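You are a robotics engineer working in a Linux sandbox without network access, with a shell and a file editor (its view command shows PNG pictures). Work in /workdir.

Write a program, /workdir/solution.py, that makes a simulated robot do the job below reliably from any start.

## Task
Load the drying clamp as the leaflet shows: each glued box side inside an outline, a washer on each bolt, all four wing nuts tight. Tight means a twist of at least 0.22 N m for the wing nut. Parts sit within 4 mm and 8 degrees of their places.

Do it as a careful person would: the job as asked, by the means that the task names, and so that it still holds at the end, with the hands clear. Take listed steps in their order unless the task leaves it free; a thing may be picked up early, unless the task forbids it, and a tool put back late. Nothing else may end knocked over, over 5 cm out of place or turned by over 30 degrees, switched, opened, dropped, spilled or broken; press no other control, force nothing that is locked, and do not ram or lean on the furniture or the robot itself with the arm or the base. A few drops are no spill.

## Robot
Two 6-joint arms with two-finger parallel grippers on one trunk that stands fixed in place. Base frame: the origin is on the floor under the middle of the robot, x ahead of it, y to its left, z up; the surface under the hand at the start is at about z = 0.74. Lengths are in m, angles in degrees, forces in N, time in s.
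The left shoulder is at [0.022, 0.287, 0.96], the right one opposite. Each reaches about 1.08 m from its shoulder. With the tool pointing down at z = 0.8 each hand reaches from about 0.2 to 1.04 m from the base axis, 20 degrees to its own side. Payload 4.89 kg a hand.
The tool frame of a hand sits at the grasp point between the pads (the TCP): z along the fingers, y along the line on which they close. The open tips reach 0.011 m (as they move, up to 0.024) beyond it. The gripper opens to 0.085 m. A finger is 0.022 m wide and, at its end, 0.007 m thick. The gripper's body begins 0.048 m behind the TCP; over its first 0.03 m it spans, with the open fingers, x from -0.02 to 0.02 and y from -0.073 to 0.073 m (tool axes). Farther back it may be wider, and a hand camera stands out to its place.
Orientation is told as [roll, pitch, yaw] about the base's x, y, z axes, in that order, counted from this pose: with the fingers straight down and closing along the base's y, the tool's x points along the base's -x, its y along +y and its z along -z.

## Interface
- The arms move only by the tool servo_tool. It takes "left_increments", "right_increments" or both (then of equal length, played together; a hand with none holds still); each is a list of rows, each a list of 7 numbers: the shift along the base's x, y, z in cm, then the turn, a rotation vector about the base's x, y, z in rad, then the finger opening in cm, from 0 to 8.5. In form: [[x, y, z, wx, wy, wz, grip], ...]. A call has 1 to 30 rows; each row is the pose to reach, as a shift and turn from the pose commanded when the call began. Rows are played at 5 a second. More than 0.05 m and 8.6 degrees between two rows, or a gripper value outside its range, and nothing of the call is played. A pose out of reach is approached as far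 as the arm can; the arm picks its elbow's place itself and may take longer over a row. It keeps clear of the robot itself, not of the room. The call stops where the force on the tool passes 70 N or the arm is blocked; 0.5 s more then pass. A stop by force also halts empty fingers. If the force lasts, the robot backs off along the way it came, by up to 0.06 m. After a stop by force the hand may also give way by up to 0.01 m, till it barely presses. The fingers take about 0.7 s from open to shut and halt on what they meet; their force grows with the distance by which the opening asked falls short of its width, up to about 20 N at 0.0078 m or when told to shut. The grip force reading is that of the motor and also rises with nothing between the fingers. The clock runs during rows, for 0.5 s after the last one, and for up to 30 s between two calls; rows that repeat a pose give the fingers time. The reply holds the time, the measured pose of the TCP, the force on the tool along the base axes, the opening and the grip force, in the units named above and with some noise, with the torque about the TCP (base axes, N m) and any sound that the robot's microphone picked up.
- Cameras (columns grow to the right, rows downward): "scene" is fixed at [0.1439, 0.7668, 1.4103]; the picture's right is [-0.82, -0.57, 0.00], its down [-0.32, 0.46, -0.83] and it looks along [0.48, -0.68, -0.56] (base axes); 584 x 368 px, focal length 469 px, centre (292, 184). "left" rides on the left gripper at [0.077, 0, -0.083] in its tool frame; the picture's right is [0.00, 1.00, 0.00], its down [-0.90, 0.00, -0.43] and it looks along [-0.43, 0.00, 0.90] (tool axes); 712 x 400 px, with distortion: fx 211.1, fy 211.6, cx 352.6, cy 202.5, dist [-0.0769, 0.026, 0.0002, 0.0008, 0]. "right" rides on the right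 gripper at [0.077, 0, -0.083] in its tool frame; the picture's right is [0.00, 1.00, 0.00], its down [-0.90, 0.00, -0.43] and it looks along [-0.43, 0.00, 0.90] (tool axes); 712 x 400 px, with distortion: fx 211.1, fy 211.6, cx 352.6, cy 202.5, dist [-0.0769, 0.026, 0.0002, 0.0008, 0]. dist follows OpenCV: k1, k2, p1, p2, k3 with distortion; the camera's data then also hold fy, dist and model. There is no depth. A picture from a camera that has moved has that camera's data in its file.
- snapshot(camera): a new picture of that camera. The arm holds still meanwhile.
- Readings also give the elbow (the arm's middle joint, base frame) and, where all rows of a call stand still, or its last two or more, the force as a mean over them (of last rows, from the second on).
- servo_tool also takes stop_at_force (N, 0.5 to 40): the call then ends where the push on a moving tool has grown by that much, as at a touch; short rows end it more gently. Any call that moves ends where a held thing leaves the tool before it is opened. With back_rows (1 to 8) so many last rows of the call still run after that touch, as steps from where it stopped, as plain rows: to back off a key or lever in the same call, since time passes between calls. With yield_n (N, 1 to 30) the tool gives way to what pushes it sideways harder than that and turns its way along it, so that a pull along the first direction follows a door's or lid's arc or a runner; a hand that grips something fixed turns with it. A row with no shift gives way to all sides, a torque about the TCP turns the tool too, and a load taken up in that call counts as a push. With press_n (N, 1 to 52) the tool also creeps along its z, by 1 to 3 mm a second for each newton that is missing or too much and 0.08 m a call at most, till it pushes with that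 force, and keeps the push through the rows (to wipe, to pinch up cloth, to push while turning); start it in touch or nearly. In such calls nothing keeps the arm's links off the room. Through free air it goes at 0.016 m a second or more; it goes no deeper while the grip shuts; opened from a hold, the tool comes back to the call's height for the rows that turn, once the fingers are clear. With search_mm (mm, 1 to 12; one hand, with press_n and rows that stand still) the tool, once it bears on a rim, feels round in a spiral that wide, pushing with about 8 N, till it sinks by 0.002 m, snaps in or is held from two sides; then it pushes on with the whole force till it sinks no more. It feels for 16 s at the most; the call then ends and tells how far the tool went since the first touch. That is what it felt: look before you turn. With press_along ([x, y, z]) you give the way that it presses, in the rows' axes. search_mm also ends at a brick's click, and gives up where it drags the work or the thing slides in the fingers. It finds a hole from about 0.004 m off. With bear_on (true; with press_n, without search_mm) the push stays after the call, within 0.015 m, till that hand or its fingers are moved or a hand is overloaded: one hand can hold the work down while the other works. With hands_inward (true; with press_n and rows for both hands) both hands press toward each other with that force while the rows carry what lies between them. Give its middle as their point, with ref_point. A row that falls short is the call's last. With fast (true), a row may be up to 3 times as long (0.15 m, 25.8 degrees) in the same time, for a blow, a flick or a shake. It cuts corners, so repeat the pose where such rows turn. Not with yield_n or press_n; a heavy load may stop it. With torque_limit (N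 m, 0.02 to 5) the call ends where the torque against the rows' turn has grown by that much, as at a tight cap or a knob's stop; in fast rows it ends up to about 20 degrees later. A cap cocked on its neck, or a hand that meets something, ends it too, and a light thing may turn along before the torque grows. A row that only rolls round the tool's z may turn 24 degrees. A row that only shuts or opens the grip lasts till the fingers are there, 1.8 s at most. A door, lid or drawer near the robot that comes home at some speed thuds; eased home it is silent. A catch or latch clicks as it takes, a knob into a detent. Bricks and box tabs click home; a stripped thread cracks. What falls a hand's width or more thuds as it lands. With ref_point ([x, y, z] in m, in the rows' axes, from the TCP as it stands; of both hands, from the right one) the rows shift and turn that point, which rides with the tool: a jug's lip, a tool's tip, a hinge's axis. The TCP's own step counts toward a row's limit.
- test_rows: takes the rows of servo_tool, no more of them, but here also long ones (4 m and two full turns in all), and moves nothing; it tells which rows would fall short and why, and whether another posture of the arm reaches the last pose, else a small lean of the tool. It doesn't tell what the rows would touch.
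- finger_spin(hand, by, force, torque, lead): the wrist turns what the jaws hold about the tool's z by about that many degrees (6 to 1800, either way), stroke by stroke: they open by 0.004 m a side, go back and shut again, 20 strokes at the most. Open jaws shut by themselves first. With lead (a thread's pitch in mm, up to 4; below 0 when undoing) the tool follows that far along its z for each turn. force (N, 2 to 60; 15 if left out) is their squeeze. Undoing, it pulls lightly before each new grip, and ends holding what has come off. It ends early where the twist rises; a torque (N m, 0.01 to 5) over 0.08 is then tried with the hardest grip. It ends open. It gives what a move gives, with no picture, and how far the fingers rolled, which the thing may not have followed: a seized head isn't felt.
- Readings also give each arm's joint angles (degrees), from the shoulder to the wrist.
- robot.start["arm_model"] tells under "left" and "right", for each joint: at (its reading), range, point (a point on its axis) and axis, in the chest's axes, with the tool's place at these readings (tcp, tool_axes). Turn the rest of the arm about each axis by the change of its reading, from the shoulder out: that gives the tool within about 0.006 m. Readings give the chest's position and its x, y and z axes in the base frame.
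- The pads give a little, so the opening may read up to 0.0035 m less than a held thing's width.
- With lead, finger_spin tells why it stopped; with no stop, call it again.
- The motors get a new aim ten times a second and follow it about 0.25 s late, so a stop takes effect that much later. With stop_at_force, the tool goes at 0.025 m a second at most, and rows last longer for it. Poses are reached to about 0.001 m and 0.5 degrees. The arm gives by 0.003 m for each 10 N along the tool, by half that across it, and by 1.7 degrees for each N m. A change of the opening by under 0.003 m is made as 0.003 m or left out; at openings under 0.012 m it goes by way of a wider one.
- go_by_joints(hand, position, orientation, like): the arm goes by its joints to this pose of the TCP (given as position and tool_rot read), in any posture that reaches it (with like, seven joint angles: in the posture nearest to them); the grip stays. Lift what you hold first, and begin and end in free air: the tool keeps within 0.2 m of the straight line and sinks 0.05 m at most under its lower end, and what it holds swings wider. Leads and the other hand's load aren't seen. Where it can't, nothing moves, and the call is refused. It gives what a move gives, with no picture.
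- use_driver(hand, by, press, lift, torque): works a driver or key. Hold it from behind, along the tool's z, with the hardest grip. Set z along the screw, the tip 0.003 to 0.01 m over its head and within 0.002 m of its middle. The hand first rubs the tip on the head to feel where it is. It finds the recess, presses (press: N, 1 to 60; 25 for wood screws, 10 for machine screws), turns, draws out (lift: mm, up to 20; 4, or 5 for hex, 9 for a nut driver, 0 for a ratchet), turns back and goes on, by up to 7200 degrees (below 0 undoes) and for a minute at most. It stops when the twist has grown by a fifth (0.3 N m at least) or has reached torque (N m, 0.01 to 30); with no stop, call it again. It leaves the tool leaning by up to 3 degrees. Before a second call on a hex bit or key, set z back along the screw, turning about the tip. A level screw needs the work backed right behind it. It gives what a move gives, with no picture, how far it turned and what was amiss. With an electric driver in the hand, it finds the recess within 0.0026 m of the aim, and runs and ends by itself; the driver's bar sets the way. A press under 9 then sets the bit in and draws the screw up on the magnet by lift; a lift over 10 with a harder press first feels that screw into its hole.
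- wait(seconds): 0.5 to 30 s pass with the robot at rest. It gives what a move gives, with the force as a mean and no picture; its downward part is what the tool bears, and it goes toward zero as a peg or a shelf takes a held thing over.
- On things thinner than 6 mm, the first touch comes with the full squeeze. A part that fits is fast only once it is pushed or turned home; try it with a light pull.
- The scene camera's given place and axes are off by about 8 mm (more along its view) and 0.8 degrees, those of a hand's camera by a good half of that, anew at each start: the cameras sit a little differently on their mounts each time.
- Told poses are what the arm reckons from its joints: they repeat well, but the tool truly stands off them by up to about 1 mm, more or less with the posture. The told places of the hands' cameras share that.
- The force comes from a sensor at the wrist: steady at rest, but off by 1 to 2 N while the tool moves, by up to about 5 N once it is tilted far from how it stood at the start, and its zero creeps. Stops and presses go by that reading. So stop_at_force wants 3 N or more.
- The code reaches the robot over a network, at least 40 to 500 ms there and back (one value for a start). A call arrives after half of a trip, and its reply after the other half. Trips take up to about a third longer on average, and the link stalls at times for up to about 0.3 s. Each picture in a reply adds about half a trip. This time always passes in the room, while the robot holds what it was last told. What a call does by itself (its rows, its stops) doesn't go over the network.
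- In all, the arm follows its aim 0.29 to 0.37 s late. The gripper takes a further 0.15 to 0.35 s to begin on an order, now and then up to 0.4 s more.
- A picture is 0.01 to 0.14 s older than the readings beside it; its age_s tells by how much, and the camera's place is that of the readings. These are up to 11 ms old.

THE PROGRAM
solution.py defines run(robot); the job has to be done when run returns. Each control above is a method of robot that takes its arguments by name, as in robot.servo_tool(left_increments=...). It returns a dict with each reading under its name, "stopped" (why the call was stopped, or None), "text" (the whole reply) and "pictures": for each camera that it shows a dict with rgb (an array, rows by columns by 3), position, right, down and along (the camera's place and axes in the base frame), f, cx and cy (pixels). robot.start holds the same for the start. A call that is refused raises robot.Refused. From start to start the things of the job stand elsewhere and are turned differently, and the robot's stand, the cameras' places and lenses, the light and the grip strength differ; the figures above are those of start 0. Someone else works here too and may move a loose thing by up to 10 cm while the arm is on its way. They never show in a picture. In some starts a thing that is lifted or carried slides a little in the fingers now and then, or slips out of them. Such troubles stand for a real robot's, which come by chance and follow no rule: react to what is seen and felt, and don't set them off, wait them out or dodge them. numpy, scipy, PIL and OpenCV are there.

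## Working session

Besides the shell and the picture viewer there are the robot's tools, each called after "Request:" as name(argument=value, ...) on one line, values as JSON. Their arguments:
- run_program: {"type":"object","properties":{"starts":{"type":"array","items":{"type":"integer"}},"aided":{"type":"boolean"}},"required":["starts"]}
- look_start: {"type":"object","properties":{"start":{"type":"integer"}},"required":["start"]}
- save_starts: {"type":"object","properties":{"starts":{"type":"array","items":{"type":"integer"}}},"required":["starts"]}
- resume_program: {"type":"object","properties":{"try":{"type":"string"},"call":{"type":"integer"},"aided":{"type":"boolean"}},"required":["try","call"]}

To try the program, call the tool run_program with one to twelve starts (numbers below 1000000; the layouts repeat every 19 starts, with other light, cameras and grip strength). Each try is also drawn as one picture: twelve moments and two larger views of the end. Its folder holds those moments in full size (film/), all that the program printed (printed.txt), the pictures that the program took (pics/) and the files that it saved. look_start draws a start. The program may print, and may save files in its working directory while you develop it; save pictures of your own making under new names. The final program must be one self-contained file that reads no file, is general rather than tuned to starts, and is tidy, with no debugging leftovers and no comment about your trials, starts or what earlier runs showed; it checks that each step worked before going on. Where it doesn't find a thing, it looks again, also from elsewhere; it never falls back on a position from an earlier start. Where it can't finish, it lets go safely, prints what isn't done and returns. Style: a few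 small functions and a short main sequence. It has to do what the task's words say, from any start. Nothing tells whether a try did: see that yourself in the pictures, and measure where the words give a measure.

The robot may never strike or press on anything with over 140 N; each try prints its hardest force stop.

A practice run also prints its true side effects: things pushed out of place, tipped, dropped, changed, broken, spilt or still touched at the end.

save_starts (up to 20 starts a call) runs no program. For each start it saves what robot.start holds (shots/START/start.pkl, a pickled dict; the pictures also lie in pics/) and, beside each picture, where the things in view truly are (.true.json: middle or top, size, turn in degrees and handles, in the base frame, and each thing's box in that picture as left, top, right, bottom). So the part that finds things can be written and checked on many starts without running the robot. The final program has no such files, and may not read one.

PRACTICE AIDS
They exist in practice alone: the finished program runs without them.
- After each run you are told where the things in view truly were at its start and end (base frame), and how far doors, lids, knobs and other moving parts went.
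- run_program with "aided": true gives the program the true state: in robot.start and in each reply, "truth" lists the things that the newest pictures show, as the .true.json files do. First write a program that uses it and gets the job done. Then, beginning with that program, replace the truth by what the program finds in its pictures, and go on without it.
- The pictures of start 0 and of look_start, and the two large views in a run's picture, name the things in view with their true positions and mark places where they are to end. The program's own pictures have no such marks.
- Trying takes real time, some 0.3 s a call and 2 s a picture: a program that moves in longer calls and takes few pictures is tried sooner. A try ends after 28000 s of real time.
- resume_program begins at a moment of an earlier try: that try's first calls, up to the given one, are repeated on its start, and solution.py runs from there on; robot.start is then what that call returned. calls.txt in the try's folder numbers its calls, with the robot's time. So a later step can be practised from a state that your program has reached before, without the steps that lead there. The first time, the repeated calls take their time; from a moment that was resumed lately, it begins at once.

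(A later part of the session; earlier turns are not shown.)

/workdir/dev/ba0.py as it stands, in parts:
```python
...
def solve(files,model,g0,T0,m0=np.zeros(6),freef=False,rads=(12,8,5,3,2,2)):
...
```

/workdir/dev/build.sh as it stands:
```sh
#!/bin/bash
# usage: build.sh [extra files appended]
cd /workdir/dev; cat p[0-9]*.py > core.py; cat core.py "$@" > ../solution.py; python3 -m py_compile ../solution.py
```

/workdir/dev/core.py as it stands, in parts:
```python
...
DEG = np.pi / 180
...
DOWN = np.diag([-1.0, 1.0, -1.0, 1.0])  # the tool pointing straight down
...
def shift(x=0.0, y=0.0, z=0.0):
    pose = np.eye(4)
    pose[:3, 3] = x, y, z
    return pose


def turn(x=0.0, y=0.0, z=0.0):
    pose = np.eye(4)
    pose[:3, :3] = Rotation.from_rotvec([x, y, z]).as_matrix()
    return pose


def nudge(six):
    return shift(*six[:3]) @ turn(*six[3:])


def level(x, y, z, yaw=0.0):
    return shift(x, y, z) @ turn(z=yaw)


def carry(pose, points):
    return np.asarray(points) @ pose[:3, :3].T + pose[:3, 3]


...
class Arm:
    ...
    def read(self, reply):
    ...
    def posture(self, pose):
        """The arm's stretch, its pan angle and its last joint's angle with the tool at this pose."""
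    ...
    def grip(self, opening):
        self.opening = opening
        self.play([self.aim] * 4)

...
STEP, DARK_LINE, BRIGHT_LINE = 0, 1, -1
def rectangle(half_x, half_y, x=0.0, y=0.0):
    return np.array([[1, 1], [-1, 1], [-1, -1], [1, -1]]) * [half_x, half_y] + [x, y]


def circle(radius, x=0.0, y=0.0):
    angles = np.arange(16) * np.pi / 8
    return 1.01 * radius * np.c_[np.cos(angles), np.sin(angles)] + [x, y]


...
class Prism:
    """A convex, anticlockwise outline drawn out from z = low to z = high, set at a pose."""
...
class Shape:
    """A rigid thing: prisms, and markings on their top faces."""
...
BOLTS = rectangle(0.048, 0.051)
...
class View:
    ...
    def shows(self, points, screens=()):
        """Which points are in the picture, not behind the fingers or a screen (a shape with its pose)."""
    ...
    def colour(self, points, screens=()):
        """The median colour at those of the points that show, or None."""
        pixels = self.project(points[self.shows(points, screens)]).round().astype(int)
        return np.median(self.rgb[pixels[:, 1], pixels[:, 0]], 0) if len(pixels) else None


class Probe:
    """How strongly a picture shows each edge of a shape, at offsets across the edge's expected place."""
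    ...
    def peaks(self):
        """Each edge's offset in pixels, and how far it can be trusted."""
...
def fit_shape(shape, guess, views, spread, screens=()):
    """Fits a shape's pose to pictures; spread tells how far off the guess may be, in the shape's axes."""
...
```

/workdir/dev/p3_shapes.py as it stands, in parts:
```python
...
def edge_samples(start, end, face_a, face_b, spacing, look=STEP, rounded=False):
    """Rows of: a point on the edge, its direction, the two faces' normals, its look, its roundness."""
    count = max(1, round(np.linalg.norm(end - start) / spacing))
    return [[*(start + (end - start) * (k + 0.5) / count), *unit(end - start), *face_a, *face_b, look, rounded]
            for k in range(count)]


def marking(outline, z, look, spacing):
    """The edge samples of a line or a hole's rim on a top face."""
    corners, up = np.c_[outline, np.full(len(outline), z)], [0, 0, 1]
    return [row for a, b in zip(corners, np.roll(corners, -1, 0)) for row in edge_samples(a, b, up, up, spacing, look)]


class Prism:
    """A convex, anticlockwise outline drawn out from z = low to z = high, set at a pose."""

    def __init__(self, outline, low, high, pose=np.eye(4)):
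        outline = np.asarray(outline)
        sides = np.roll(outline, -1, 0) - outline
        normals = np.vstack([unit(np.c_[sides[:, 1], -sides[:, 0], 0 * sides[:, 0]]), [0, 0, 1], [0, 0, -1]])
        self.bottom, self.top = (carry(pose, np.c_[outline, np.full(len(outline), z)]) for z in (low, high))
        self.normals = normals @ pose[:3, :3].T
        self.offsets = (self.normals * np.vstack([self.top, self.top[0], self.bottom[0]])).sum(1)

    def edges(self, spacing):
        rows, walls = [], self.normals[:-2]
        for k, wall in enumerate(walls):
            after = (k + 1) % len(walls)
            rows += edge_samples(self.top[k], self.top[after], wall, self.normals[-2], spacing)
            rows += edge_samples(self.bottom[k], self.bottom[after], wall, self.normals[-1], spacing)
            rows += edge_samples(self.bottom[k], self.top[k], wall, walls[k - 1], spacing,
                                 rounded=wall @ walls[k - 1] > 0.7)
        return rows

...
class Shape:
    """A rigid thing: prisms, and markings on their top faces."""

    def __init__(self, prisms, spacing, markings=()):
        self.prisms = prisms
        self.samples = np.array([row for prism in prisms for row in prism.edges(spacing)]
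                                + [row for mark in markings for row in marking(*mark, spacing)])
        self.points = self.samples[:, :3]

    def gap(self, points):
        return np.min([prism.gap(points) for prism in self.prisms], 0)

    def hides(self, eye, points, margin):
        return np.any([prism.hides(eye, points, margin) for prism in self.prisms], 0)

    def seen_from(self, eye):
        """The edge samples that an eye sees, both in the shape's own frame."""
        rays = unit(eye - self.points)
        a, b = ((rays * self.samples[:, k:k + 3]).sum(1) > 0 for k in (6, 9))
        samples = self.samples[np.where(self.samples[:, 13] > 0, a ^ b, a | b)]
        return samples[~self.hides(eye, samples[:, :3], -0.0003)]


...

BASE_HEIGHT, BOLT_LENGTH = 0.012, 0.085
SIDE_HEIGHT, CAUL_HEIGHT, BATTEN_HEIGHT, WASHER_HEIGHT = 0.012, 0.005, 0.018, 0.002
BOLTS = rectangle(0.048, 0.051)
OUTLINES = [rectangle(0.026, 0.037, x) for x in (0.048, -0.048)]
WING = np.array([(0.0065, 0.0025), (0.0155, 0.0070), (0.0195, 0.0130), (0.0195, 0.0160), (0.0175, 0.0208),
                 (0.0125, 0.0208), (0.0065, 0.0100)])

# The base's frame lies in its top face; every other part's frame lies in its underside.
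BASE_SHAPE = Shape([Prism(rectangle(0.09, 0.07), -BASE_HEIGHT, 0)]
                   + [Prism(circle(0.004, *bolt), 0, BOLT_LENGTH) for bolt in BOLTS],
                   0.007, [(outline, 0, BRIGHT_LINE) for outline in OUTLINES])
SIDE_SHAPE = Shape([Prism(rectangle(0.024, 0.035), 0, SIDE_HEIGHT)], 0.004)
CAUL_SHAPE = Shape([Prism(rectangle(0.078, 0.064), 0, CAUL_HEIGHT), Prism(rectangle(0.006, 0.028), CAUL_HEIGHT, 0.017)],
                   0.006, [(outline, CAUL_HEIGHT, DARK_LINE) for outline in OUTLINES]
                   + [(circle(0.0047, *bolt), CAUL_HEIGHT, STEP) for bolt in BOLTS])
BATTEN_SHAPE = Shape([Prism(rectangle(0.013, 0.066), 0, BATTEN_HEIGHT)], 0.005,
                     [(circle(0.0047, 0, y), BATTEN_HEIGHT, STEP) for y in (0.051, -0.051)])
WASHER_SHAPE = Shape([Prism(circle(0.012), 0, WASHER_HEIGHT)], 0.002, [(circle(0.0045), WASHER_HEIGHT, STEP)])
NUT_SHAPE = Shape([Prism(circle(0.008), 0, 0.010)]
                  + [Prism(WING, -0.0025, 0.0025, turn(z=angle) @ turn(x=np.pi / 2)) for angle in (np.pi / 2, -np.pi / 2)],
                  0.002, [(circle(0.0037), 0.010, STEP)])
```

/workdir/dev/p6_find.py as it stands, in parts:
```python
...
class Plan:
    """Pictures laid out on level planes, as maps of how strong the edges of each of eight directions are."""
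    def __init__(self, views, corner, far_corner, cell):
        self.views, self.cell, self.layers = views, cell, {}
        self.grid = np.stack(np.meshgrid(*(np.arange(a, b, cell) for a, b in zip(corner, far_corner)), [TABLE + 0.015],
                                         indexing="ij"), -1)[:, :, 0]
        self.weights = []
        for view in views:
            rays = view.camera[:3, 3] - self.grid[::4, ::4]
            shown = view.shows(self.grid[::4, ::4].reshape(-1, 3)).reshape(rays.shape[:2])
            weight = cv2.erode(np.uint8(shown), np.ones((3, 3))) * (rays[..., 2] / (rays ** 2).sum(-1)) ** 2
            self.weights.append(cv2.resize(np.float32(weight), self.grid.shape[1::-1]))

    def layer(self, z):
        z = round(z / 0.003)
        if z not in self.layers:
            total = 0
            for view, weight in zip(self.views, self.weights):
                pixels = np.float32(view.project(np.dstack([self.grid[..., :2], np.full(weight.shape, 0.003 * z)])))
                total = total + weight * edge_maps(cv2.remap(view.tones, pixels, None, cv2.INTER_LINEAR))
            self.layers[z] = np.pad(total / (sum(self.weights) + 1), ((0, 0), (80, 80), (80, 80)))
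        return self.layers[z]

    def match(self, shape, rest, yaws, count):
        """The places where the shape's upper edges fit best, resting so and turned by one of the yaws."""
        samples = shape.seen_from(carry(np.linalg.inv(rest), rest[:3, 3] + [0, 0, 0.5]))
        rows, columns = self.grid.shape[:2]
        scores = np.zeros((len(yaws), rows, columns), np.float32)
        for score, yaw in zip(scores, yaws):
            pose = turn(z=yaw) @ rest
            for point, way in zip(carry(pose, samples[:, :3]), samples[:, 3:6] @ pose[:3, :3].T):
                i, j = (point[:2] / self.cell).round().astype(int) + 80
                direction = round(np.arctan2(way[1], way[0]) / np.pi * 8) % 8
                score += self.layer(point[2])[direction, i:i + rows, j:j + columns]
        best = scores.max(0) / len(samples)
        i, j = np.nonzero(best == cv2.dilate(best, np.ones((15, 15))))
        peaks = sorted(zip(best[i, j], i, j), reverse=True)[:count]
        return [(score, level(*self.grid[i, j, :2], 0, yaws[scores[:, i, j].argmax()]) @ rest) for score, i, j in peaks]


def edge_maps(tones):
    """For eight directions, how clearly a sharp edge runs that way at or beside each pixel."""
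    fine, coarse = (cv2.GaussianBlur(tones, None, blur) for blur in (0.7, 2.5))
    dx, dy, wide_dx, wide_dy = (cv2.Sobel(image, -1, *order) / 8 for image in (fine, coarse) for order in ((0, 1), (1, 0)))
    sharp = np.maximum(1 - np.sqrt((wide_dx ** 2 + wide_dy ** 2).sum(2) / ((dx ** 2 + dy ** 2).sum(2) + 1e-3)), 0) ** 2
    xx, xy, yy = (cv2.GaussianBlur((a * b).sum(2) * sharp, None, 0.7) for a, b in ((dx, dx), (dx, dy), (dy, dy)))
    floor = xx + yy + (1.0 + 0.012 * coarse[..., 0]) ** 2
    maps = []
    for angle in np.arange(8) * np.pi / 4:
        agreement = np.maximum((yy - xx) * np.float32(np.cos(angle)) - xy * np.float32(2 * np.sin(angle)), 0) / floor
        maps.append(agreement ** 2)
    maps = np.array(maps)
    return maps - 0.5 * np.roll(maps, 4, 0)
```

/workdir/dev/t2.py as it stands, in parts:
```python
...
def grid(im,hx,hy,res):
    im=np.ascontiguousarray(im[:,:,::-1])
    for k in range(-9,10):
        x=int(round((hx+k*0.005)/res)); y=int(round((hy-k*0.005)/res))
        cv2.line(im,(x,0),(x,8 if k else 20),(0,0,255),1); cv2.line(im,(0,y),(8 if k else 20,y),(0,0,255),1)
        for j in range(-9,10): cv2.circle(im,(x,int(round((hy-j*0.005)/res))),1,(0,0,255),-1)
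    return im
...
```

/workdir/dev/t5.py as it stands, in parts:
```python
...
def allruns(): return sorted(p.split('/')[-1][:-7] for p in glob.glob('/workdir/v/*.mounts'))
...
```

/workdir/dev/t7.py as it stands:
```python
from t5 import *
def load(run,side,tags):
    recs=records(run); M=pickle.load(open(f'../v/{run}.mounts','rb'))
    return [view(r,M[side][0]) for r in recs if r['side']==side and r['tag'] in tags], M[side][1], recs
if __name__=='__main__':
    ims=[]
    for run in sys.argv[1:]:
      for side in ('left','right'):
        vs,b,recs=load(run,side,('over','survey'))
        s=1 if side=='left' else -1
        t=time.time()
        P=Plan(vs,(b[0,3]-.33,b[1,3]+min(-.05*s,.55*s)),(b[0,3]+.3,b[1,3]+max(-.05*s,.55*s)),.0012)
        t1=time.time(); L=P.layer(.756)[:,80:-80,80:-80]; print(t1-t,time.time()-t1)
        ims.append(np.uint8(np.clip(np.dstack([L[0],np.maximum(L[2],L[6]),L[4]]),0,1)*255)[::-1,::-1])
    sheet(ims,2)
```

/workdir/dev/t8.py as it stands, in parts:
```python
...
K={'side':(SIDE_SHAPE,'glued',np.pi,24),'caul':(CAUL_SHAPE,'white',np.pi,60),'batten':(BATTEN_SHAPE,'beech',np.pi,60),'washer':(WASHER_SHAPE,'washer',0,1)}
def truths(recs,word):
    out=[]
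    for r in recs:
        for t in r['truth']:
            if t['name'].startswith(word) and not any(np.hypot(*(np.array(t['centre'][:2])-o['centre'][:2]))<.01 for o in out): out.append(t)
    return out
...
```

View /workdir/v/a.png

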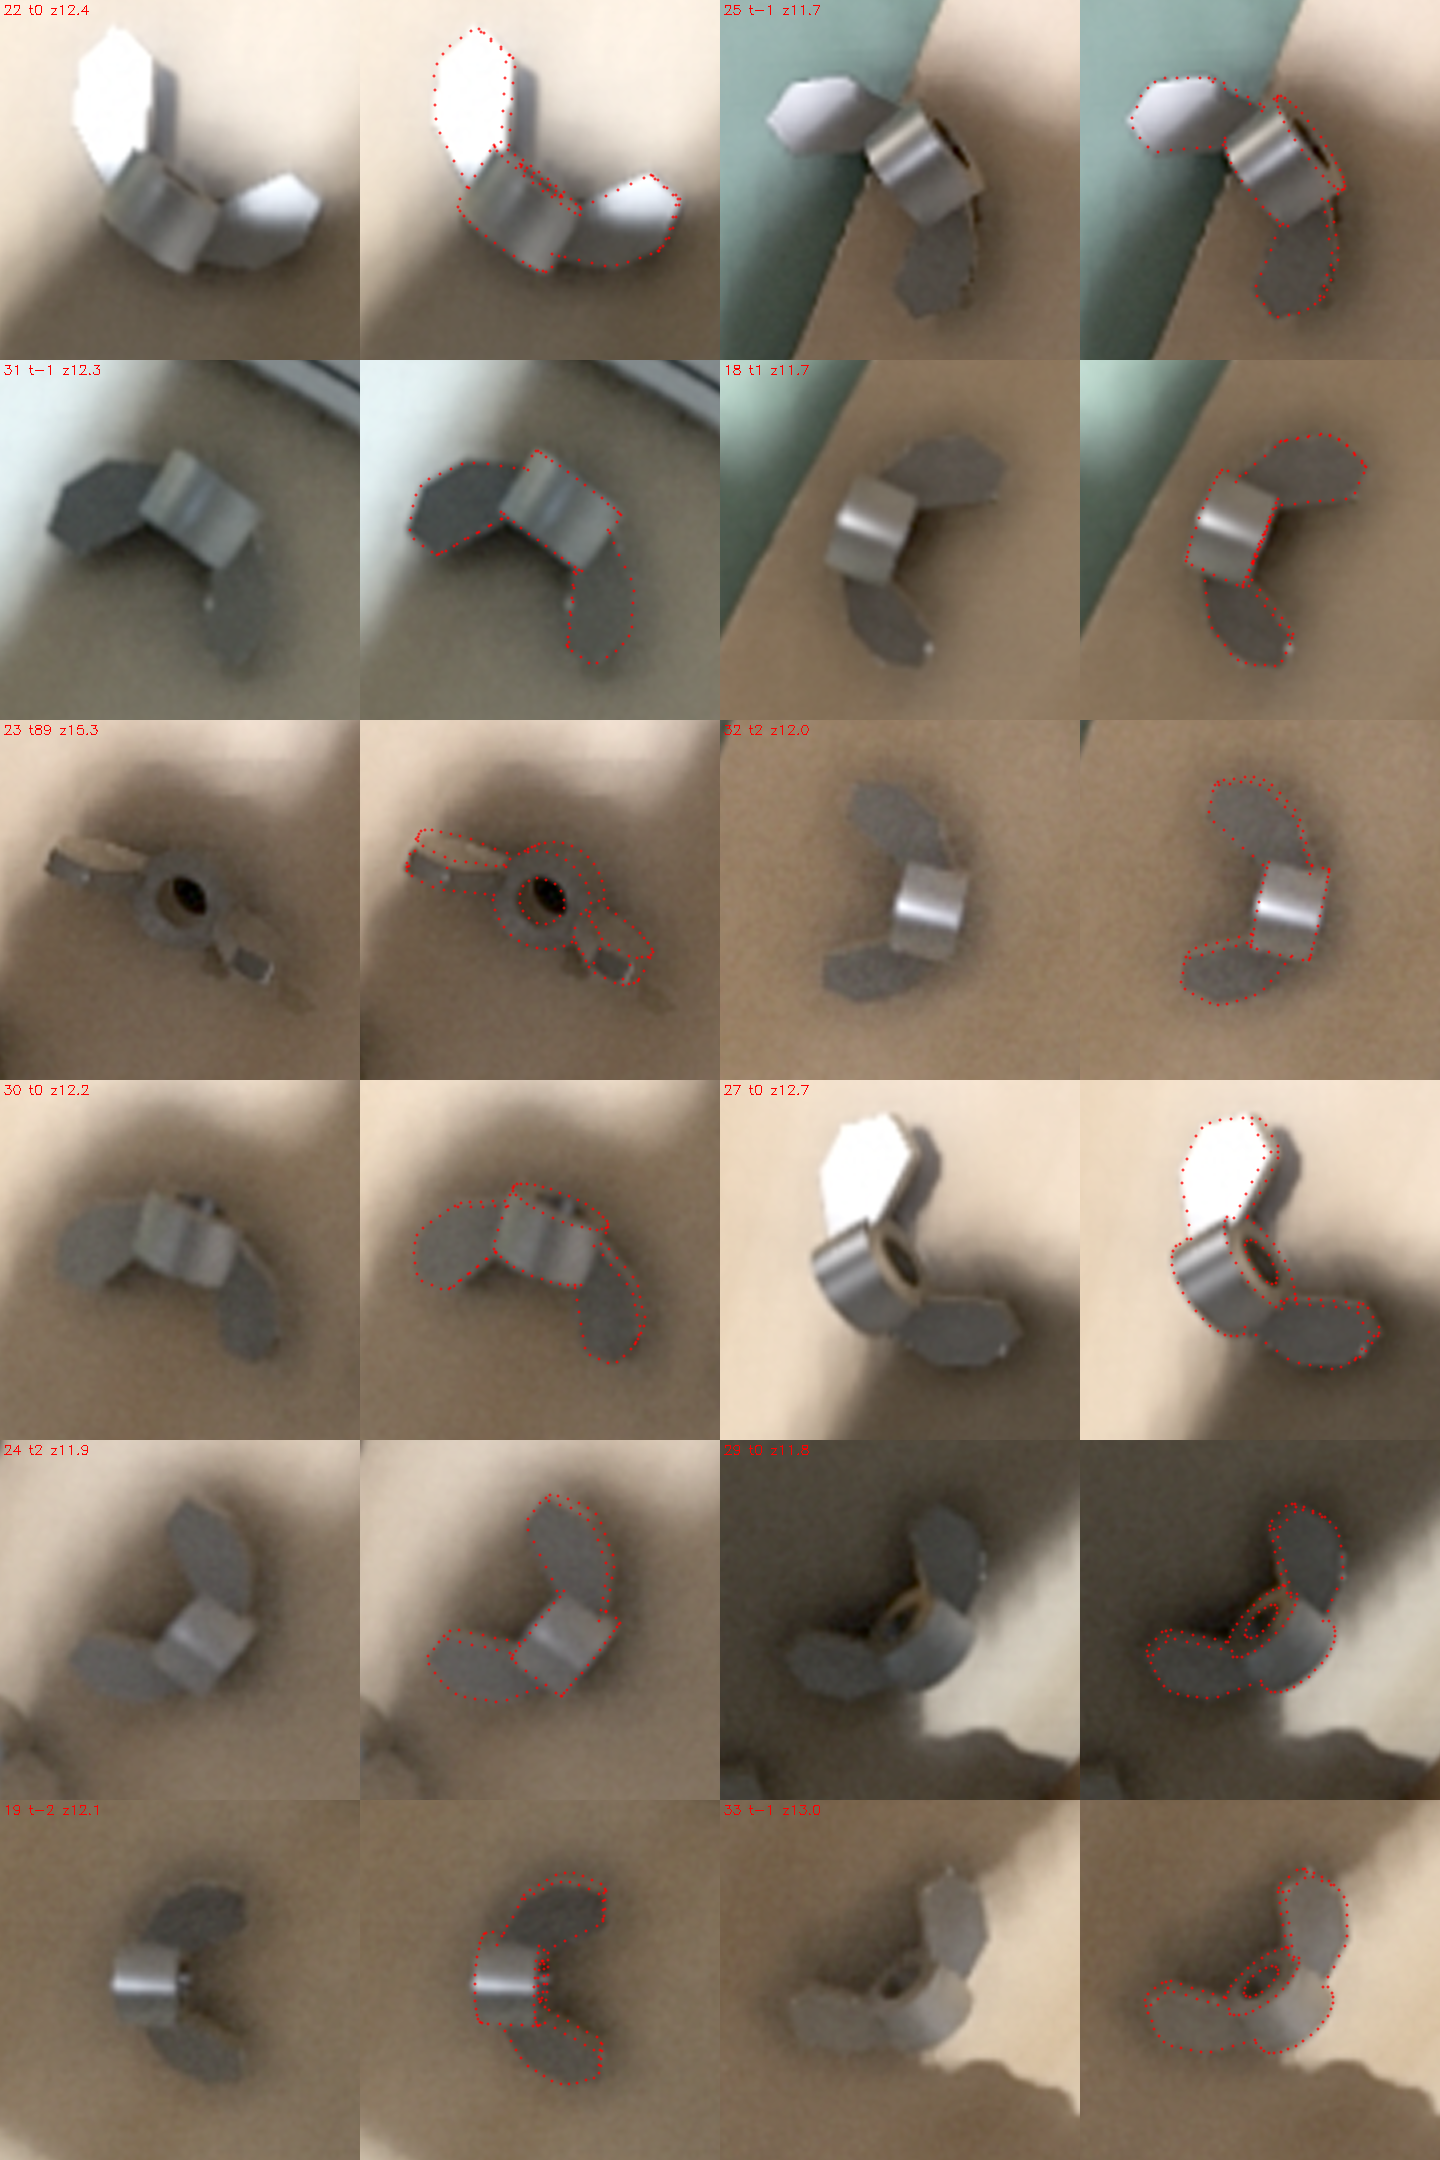

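```bash
cd /workdir/dev; cat > t11.py <<'E'
from t8 import *
def refine(shape,pose,views,spread):
    for _ in range(1):
        probes=[Probe(v,shape,pose,2,()) for v in views]
        offsets,trust=np.hstack([p.peaks() for p in probes]); slopes=np.vstack([p.slopes for p in probes]); change=np.zeros(6)
        for _ in range(5):
            w=2*trust/(1+((offsets-slopes@change)/.5)**2)
            change=np.linalg.solve(slopes.T*w@slopes+np.diag(spread**-2.),slopes.T@(w*offsets))
        pose=pose@nudge(change)
    return pose,np.mean(trust*np.exp(-(offsets-slopes@change)**2/.5))
def nut(p):
    p=np.array(p)/1e3; W=p[4:].reshape(-1,2)
    return Shape([Prism(circle(p[0]),0,p[1])]+[Prism(W,-p[2],p[2],turn(z=a)@turn(x=np.pi/2)) for a in (np.pi/2,-np.pi/2)],.001,[(circle(p[3]),p[1],STEP)])
def caul(p):
    p=np.array(p)/1e3
    return Shape([Prism(rectangle(p[0],p[1]),0,p[2]),Prism(rectangle(p[3],p[4]),p[2],p[2]+p[5])],.004,[(rectangle(p[6],p[7],x),p[2],DARK_LINE) for x in (p[8],-p[8])]+[(circle(p[9],*b),p[2],STEP) for b in rectangle(p[10],p[11])])
def side(p): p=np.array(p)/1e3; return Shape([Prism(rectangle(p[0],p[1]),0,p[2])],.003)
def batten(p): p=np.array(p)/1e3; return Shape([Prism(rectangle(p[0],p[1]),0,p[2])],.003,[(circle(p[3],0,y),p[2],STEP) for y in (p[4],-p[4])])
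def washer(p): p=np.array(p)/1e3; return Shape([Prism(circle(p[0]),0,p[1])],.002,[(circle(p[2]),p[1],STEP)])
def base(p):
    p=np.array(p)/1e3
    return Shape([Prism(rectangle(p[0],p[1]),-p[2],0)]+[Prism(circle(p[3],*b),0,p[4]) for b in rectangle(p[5],p[6])],.005,[(rectangle(p[7],p[8],x),0,BRIGHT_LINE) for x in (p[9],-p[9])])
kind=sys.argv[1]; inst=[]
make,P={'nut':(nut,[7.5,10,2,3.7,6.5,2.5,15.5,7,19.3,13,18.8,19,13.5,20.5,6.5,10]),'caul':(caul,[78,64,5,6,28,12,26,37,48,4.7,48,51]),'side':(side,[24,35,12]),'batten':(batten,[13,66,18,4.7,51]),'washer':(washer,[12,2,4.5]),'base':(base,[90,70,12,4,85,48,51,26,37,48])}[kind]
res=pickle.load(open('../v/nuts_over,survey,close.pkl','rb'))
sh=make(P)
for run in allruns():
  for sd in ('left','right'):
    vs,b,recs=load(run,sd,('close','survey') if kind!='base' else ('cal',))
    if kind=='nut': G=res[run] if sd=='left' else []
    elif kind=='base': G=[b] if sd=='left' else []
    else: G=[level(*t['centre'][:2],.754 if kind=='washer' else .746,t['yaw']*DEG) for t in truths(recs,K[kind][1]) if (t['centre'][1]>b[1,3])==(sd=='left')]
    for g in G:
        near=[v for v in vs if np.linalg.norm(v.camera[:3,3]-g[:3,3])<(.24 if kind!='caul' else .28) and v.shows(carry(g,sh.points)).mean()>.7]
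        if not near: continue
        f=fit_shape(sh,g,vs,[.001]*3+[.03]*3)
        if f.support>.47: inst.append([f.pose,near,min(np.linalg.norm(v.camera[:3,3]-g[:3,3]) for v in near)])
inst.sort(key=lambda i:i[2]); inst=inst[:24 if kind in('nut','washer') else 14]
spread=np.array([.001]*3+[.03]*3)
def score(P,keep=False):
    sh=make(P); s=[]
    for i in inst:
        p,q=refine(sh,i[0],i[1],spread); s.append(q)
        if keep: i[0]=p
    return np.mean(s)
P=np.array(P,float); t=time.time()
for step in (.6,.4,.3):
    for k in range(len(P)):
        s0=score(P,True); e=np.eye(len(P))[k]*step; a,c=score(P-e),score(P+e)
        P+=e*np.clip(.5*(a-c)/min(a-2*s0+c,-1e-4),-1.5,1.5)
    print(kind,len(inst),P.round(2),round(score(P,True),3),int(time.time()-t))
print('z',np.round([carry(i[0],[0,0,.01 if kind=='nut' else 0])[2]*1e3-740 for i in inst],1))
E
export OMP_NUM_THREADS=1 OPENBLAS_NUM_THREADS=1; ( (python3 t11.py nut; python3 t11.py washer; python3 t11.py side) > /tmp/a.txt 2>&1 & (python3 t11.py caul; python3 t11.py batten; python3 t11.py base)> /tmp/b.txt 2>&1; wait); cat /tmp/a.txt /tmp/b.txt
```

```text
nut 24 [ 7.76 10.09  1.85  4.6   7.4   1.98 16.19  7.24 19.19 13.71 18.13 19.9  12.6  21.27  5.6   9.22] 0.465 12
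nut 24 [ 7.81 10.07  1.63  4.    6.8   1.72 16.23  7.22 19.41 14.2  18.13 20.42 12.03 20.89  5.51  9.21] 0.484 24
nut 24 [ 7.78 10.11  1.28  4.08  6.71  1.72 16.22  7.25 19.43 14.09 17.95 20.65 12.06 20.84  5.42  9.16] 0.486 35
z [12.7 13.1 12.9 13.  13.2 12.9 13.7 13.5 13.4 12.6 15.5  8.1 13.6 12.6 13.9 13.  13.2 12.7 12.6 13.7 13.  13.3 12.7  7.4]
washer 24 [12.02  1.86  4.09] 0.691 0
washer 24 [12.01  1.72  4.14] 0.698 1
washer 24 [12.02  1.65  4.16] 0.7 1
z [13.7 12.1 12.1 13.1 12.7 13.7 12.7 13.2 11.8 13.2 13.6 13.1 12.7 12.7 12.7 13.2 12.5 13.4 13.5 11.3 13.3 12.3 13.5 13.4]
side 14 [23.93 35.03 11.82] 0.695 0
side 14 [23.94 35.04 11.73] 0.697 0
side 14 [23.95 35.05 11.63] 0.698 1
z [5.4 5.6 5.6 5.5 5.1 4.2 4.6 3.7 4.9 4.  5.3 5.5 5.7 5.4]
caul 14 [78.13 64.04  5.06  5.23 28.9  11.1  25.99 36.97 47.99  4.65 47.98 50.92] 0.772 5
caul 14 [78.15 64.04  5.06  5.83 29.5  10.5  25.99 36.94 47.99  4.65 47.98 50.89] 0.802 11
caul 14 [78.16 64.01  5.15  5.62 29.95 10.6  25.98 36.94 47.99  4.65 47.98 50.89] 0.812 17
z [6.1 6.4 6.1 6.  6.  6.3 6.  6.3 6.4 6.4 6.3 6.5 7.  6. ]
batten 12 [12.96 65.94 17.71  4.74 50.91] 0.679 0
batten 12 [12.95 65.91 17.55  4.76 50.85] 0.682 1
batten 12 [12.94 65.87 17.43  4.76 50.82] 0.683 2
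z [5.  0.3 5.  5.1 6.  5.7 5.1 4.7 4.6 5.3 4.5 4.5]
base 14 [89.52 69.53 12.    3.85 84.78 48.04 51.03 26.01 37.   48.01] 0.537 11
base 14 [89.5  69.59 12.    3.82 84.76 48.06 51.05 26.02 37.01 48.02] 0.538 22
base 14 [89.53 69.62 12.    3.83 84.8  48.08 51.06 26.03 37.02 48.03] 0.539 34
z [13.  13.4 13.4 12.7 13.5 12.4 12.6 12.6 12.7 12.  13.  13.1 12.6 13. ]
```

```bash
cd /workdir/dev; python3 - <<'E'
import json,glob
for f in glob.glob('/workdir/shots/0/pics/*left.true.json'):
    d=json.load(open(f)); 
    seen=set()
    for t in (d if isinstance(d,list) else d['things']):
        if t['name'] not in seen: print(t); seen.add(t['name'])
E
cat > t12.py <<'E'
from t8 import *
class A(Arm):
    def __init__(s,side): s.side=side; s.outward=1 if side=='left' else -1
L,R=A('left'),A('right')
def lean(a,p):
    T=level(*p,a.posture(level(*p)@DOWN)[1])@DOWN; pan=a.posture(T)[1]
    for k in range(40):
        if a.posture(shift(*p)@turn(k*DEG*np.sin(pan),-k*DEG*np.cos(pan))@shift(*-np.array(p))@T)[0]<.808: return k
if __name__=='__main__':
  for run in allruns():
    b=pickle.load(open(f'../v/{run}.mounts','rb'))['left'][1]
    print(run,b[:2,3].round(3),[(round(L.posture(level(*p[:2],.87)@DOWN)[0],3).item(),lean(L,[*p[:2],.87]),lean(R,[*p[:2],.87])) for p in carry(b,np.c_[BOLTS,[0]*4])], 'centre',lean(L,[*b[:2,3],.89]),lean(R,[*b[:2,3],.89]))
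for z in (.78,.82,.86,.9,.95,1.0): print(z,round(L.posture(level(.85,0,z)@DOWN)[0],3))
E
python3 t12.py
```

```text
{'name': 'drying clamp base', 'centre': [0.678, 0.011, 0.788], 'size': [0.18, 0.14, 0.097], 'yaw': -180.0, 'tilt': 0, 'foot_top_z': [0.74, 0.837], 'box': [230, 112, 336, 220]}
{'name': 'glued box side', 'centre': [0.655, -0.161, 0.752], 'size': [0.048, 0.07, 0.012], 'yaw': -10.0, 'tilt': 0, 'foot_top_z': [0.746, 0.758], 'box': [170, 139, 218, 176]}
{'name': 'white caul', 'centre': [0.797, 0.398, 0.754], 'size': [0.156, 0.128, 0.017], 'yaw': 33.0, 'tilt': 0, 'foot_top_z': [0.746, 0.763], 'box': [449, 178, 533, 266]}
{'name': 'beech batten', 'centre': [0.763, 0.22, 0.755], 'size': [0.026, 0.132, 0.018], 'yaw': -90.0, 'tilt': 0, 'foot_top_z': [0.746, 0.764], 'box': [398, 178, 422, 245]}
{'name': 'washer', 'centre': [0.748, -0.34, 0.755], 'size': [0.024, 0.023, 0.002], 'yaw': -90.0, 'tilt': 0, 'foot_top_z': [0.754, 0.756], 'box': [113, 201, 127, 213]}
009_start18 [ 0.836 -0.019] [(0.864, 14, 0), (0.82, 3, 9), (0.729, 0, 0), (0.778, 0, 0)] centre 0 0
009_start19 [0.677 0.013] [(0.637, 0, 0), (0.713, 0, 0), (0.66, 0, 0), (0.579, 0, 0)] centre 0 0
010_start20 [0.704 0.012] [(0.602, 0, 0), (0.684, 0, 0), (0.736, 0, 0), (0.66, 0, 0)] centre 0 0
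010_start21 [0.766 0.009] [(0.791, 0, 0), (0.742, 0, 0), (0.654, 0, 0), (0.708, 0, 0)] centre 0 0
010_start22 [ 0.8  -0.09] [(0.807, 0, 0), (0.873, 16, 0), (0.806, 0, 0), (0.734, 0, 0)] centre 0 0
010_start23 [ 0.694 -0.004] [(0.736, 0, 0), (0.69, 0, 0), (0.601, 0, 0), (0.653, 0, 0)] centre 0 0
010_start24 [ 0.723 -0.01 ] [(0.764, 0, 0), (0.713, 0, 0), (0.627, 0, 0), (0.684, 0, 0)] centre 0 0
010_start25 [ 0.711 -0.117] [(0.776, 0, 0), (0.686, 0, 0), (0.727, 0, 0), (0.813, 2, 0)] centre 0 0
010_start26 [ 0.616 -0.058] [(0.638, 0, 0), (0.708, 0, 0), (0.647, 0, 0), (0.571, 0, 0)] centre 0 0
010_start27 [0.828 0.003] [(0.846, 9, 0), (0.801, 0, 10), (0.711, 0, 0), (0.761, 0, 0)] centre 0 0
010_start28 [ 0.724 -0.027] [(0.714, 0, 0), (0.637, 0, 0), (0.704, 0, 0), (0.775, 0, 0)] centre 0 0
011_start29 [ 0.697 -0.011] [(0.744, 0, 0), (0.69, 0, 0), (0.607, 0, 0), (0.666, 0, 0)] centre 0 0
011_start30 [0.711 0.   ] [(0.692, 0, 0), (0.75, 0, 0), (0.676, 0, 0), (0.612, 0, 0)] centre 0 0
011_start31 [0.805 0.02 ] [(0.818, 3, 0), (0.773, 0, 7), (0.683, 0, 0), (0.734, 0, 0)] centre 0 0
011_start32 [ 0.617 -0.022] [(0.639, 0, 0), (0.685, 0, 0), (0.602, 0, 0), (0.55, 0, 0)] centre 0 0
011_start33 [ 0.764 -0.013] [(0.784, 0, 0), (0.69, 0, 0), (0.682, 0, 0), (0.778, 0, 0)] centre 0 0
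011_start34 [0.75  0.018] [(0.686, 0, 0), (0.769, 0, 0), (0.728, 0, 0), (0.64, 0, 0)] centre 0 0
011_start35 [0.728 0.015] [(0.698, 0, 0), (0.618, 0, 0), (0.681, 0, 0), (0.755, 0, 0)] centre 0 0
011_start36 [ 0.689 -0.061] [(0.68, 0, 0), (0.762, 0, 0), (0.72, 0, 0), (0.632, 0, 0)] centre 0 0
0.78 0.787
0.82 0.791
0.86 0.798
0.9 0.806
0.95 0.818
1.0 0.834
```

```bash
cd /workdir/dev
python3 - <<'E'
s=open('p3_shapes.py').read()
a=s.index('def marking('); b=s.index('class Prism:')
s=s[:a]+s[b:]
s=s.replace('''    """A convex, anticlockwise outline drawn out from z = low to z = high, set at a pose."""

    def __init__(self, outline, low, high, pose=np.eye(4)):
''','''    """A convex, anticlockwise outline drawn out from z = low to z = high, with lines or holes in its top face."""

    def __init__(self, outline, low, high, pose=np.eye(4), marks=()):
''')
s=s.replace('''        self.normals = normals @ pose[:3, :3].T
''','''        self.marks = [(carry(pose, np.c_[mark, np.full(len(mark), high)]), look) for mark, look in marks]
        self.normals = normals @ pose[:3, :3].T
''')
s=s.replace('''        rows, walls = [], self.normals[:-2]
''','''        rows, (*walls, up, down) = [], self.normals
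''').replace('wall, self.normals[-2], spacing','wall, up, spacing').replace('wall, self.normals[-1], spacing','wall, down, spacing')
s=s.replace('''rounded=wall @ walls[k - 1] > 0.7)
''','''rounded=wall @ walls[k - 1] > 0.9)
        for corners, look in self.marks:
            for start, end in zip(corners, np.roll(corners, -1, 0)):
                rows += edge_samples(start, end, up, up, spacing, look)
''')
s=s.replace('''    """A rigid thing: prisms, and markings on their top faces."""

    def __init__(self, prisms, spacing, markings=()):
        self.prisms = prisms
        self.samples = np.array([row for prism in prisms for row in prism.edges(spacing)]
                                + [row for mark in markings for row in marking(*mark, spacing)])
''','''    """A rigid thing made of prisms, with samples along its edges."""

    def __init__(self, prisms, spacing):
        self.prisms = prisms
        self.samples = np.array([row for prism in prisms for row in prism.edges(spacing)])
''')
s=s[:s.index('BASE_HEIGHT, BOLT_LENGTH')]
s+='''BASE_HEIGHT, BOLT_LENGTH = 0.012, 0.085
SIDE_HEIGHT, CAUL_HEIGHT, BATTEN_HEIGHT, WASHER_HEIGHT = 0.012, 0.005, 0.018, 0.002
BOLTS = rectangle(0.048, 0.051)
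OUTLINES = [rectangle(0.026, 0.037, x) for x in (0.048, -0.048)]
WING = np.array([(6.7, 1.7), (16.2, 7.2), (19.4, 14.1), (18.0, 20.7), (12.0, 20.8), (5.4, 9.2)]) / 1000
LAID_DOWN = shift(0, 0.0141, 0.0075) @ turn(z=-np.pi / 2) @ turn(y=np.pi / 2)  # a nut's frame in a lying nut's


def nut_shape(pose):
    wings = [Prism(WING, -0.0015, 0.0015, pose @ turn(z=angle) @ turn(x=np.pi / 2)) for angle in (np.pi / 2, -np.pi / 2)]
    return Shape([Prism(circle(0.0077), 0, 0.010, pose, [(circle(0.004), STEP)])] + wings, 0.002)


# The base's frame lies in its top face. Every other frame lies in the underside, x the way that the fingers close.
BASE_SHAPE = Shape([Prism(rectangle(0.0897, 0.0697), -BASE_HEIGHT, 0, marks=[(line, BRIGHT_LINE) for line in OUTLINES])]
                   + [Prism(circle(0.0039, *bolt), 0, BOLT_LENGTH) for bolt in BOLTS], 0.007)
BOARD_SHAPE = Shape([Prism(rectangle(0.158, 0.140), 0, 0.006)], 0.015)
SIDE_SHAPE = Shape([Prism(rectangle(0.024, 0.035), 0, SIDE_HEIGHT)], 0.004)
CAUL_SHAPE = Shape([Prism(rectangle(0.078, 0.064), 0, CAUL_HEIGHT, marks=[(line, DARK_LINE) for line in OUTLINES]
                          + [(circle(0.0047, *bolt), STEP) for bolt in BOLTS]),
                    Prism(rectangle(0.006, 0.030), CAUL_HEIGHT, 0.016)], 0.006)
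BATTEN_SHAPE = Shape([Prism(rectangle(0.013, 0.066), 0, BATTEN_HEIGHT,
                            marks=[(circle(0.0047, 0, y), STEP) for y in (0.051, -0.051)])], 0.005)
WASHER_SHAPE = Shape([Prism(circle(0.012), 0, WASHER_HEIGHT, marks=[(circle(0.0042), STEP)])], 0.002)
WASHER_ON_RAIL = Shape(WASHER_SHAPE.prisms + [Prism(rectangle(0.004, 0.02), -0.008, 0)], 0.002)
NUT_SHAPE, LYING_NUT_SHAPE = nut_shape(np.eye(4)), nut_shape(LAID_DOWN)


'''
open('p3_shapes.py','w').write(s)
s=open('p6_find.py').read()
a=s.index('    def match('); b=s.index('def edge_maps')
s=s[:a]+'''    def match(self, shape, rest, yaws, count):
        """The places where the shape's upper edges fit best, resting so and turned by one of the yaws."""
        samples = shape.seen_from(carry(np.linalg.inv(rest), rest[:3, 3] + [0, 0, 0.5]))
        rows, columns = self.grid.shape[:2]
        scores = np.zeros((len(yaws), rows, columns), np.float32)
        for score, yaw in zip(scores, yaws):
            pose = turn(z=yaw) @ rest
            points, ways = carry(pose, samples[:, :3]), samples[:, 3:6] @ pose[:3, :3].T
            directions = (np.arctan2(ways[:, 1], ways[:, 0]) / np.pi * 8).round().astype(int) % 8
            for direction in set(directions):
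                total, group = np.zeros_like(score), points[directions == direction]
                for (i, j), z in zip((group[:, :2] / self.cell).round().astype(int) + self.border, group[:, 2]):
                    total += self.layer(z)[direction, i:i + rows, j:j + columns]
                score += np.sqrt(np.maximum(total, 0) * len(group))
        best = scores.max(0) / len(samples)
        i, j = np.nonzero((best == cv2.dilate(best, np.ones((15, 15)))) & (best > 0.2))
        peaks = sorted(zip(best[i, j], i, j), reverse=True)[:count]
        return [(score, level(*self.grid[i, j, :2], 0, yaws[scores[:, i, j].argmax()]) @ rest) for score, i, j in peaks]


'''+s[b:]
s=s.replace('((0, 0), (80, 80), (80, 80))','[(0, 0)] + 2 * [(self.border, self.border)]').replace('''        self.views, self.cell, self.layers = views, cell, {}
''','''        self.views, self.cell, self.layers = views, cell, {}
        self.border = int(0.22 / cell)
''')
open('p6_find.py','w').write(s)
E
./build.sh
cat > t13.py <<'E'
from t8 import *
# board size + colours
for run in allruns()[::2]:
    line=run[9:]
    for side in ('left','right'):
        vs,b,recs=load(run,side,('over','survey')); s=1 if side=='left' else -1
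        P=Plan(vs,(b[0,3]-.33,b[1,3]+min(-.05*s,.55*s)),(b[0,3]+.3,b[1,3]+max(-.05*s,.55*s)),.003)
        sc,p=P.match(BOARD_SHAPE,shift(z=.74),np.arange(90)*np.pi/90,1)[0]
        best=max(((fit_shape(Shape([Prism(rectangle(hx,hy),0,.006)],.015),p,vs,[.005,.005,.001,.002,.002,.02]),hx,hy) for hx in (.156,.158,.16) for hy in (.136,.138,.14,.142)),key=lambda f:f[0].support)
        line+=' | %.2f %.2f %s %s'%(sc,best[0].support,best[1:],fmt(best[0].pose))
        if s<0:
            g=np.array([[x,y,.012] for x in (-.015,0,.015) for y in (-.025,0,.025)])
            col=lambda T:np.median([c for c in (v.colour(carry(T,g)) for v in vs) if c is not None],0)
            cs=[col(level(*t['centre'][:2],.746,t['yaw']*DEG)) for t in truths(recs,'glued')]
            cc=[col(level(*t['centre'][:2],.74,t['yaw']*DEG)@shift(x)) for t in truths(recs,'white') if t['centre'][1]<0 for x in (.048,-.048)]+[col(b@shift(.048,0,-.012))]
            line+='\n     sides '+str(np.round([c[0]/c[2] for c in cs],2))+str(np.round([c[0]/c[2] for c in cc],2))
    print(line)
E
python3 t13.py
```

```text
18 | 0.73 0.57 (0.16, 0.14) 0.8706 0.2822 0.7390 r-0.0 p0.0 y177.72 | 0.84 0.67 (0.16, 0.14) 0.8791 -0.2786 0.7392 r0.1 p-0.1 y-0.09
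     sides [2.39 2.36 2.41 2.43 2.4  2.53][1.  1.  0.9]
20 | 0.72 0.63 (0.16, 0.14) 0.6774 0.2809 0.7389 r0.0 p-0.0 y-0.06 | 0.86 0.70 (0.16, 0.14) 0.6782 -0.2774 0.7385 r0.1 p-0.0 y-0.13
     sides [2.38 2.33 2.31 4.5  2.3  2.44][0.97 0.97 0.81]
22 | 0.75 0.64 (0.16, 0.14) 0.7785 0.1838 0.7385 r0.0 p0.0 y-0.02 | 0.86 0.73 (0.16, 0.14) 0.7785 -0.3781 0.7386 r-0.0 p-0.0 y0.03
     sides [1.91 1.89 1.9  2.7  1.86 1.98][0.83 0.84 0.68]
24 | 0.74 0.60 (0.16, 0.14) 0.6789 0.2817 0.7385 r-0.0 p-0.0 y0.00 | 0.82 0.66 (0.16, 0.14) 0.6773 -0.2781 0.7386 r0.1 p-0.1 y-0.03
     sides [2.22 2.31 2.25 2.3  2.48 3.  ][0.97 0.98 0.82]
26 | 0.70 0.49 (0.16, 0.14) 0.6285 0.2324 0.7392 r-0.0 p0.1 y-0.11 | 0.79 0.61 (0.16, 0.14) 0.6272 -0.3285 0.7384 r-0.1 p-0.0 y-0.00
     sides [2.52 2.53 2.46 2.52 2.95 2.64][1.04 1.03 0.89]
28 | 0.72 0.58 (0.16, 0.14) 0.7777 0.2824 0.7383 r0.0 p0.0 y-0.05 | 0.91 0.77 (0.16, 0.14) 0.7748 -0.2952 0.7386 r-0.0 p-0.1 y0.25
     sides [2.18 2.19 2.19 2.19 2.21 2.28][0.95 0.95 0.77]
30 | 0.85 0.71 (0.16, 0.14) 0.6772 0.2837 0.7385 r0.0 p0.0 y0.10 | 0.86 0.71 (0.16, 0.14) 0.6786 -0.2781 0.7379 r0.1 p-0.0 y-0.12
     sides [2.33 2.29 2.33 2.37 2.71 2.45][1.   1.01 0.83]
32 | 0.85 0.69 (0.16, 0.14) 0.6282 0.2307 0.7388 r-0.1 p-0.0 y-0.19 | 0.84 0.69 (0.16, 0.138) 0.6161 -0.3411 0.7415 r-0.1 p-0.1 y177.09
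     sides [2.2  2.18 2.19 2.27 2.44 2.45][0.95 0.95 0.81]
34 | 0.71 0.52 (0.16, 0.14) 0.7266 0.2817 0.7390 r0.0 p0.1 y-0.05 | 0.86 0.69 (0.16, 0.14) 0.7282 -0.2777 0.7387 r0.0 p-0.0 y-0.05
     sides [2.35 2.24 2.37 2.33 2.34 2.54][0.98 0.98 0.85]
36 | 0.74 0.61 (0.16, 0.14) 0.7287 0.2328 0.7387 r-0.0 p0.0 y-0.05 | 0.85 0.66 (0.16, 0.14) 0.7282 -0.3290 0.7389 r-0.0 p-0.1 y-0.01
     sides [2.21 2.22 2.21 2.26 2.26 2.41][0.96 0.97 0.81]
```

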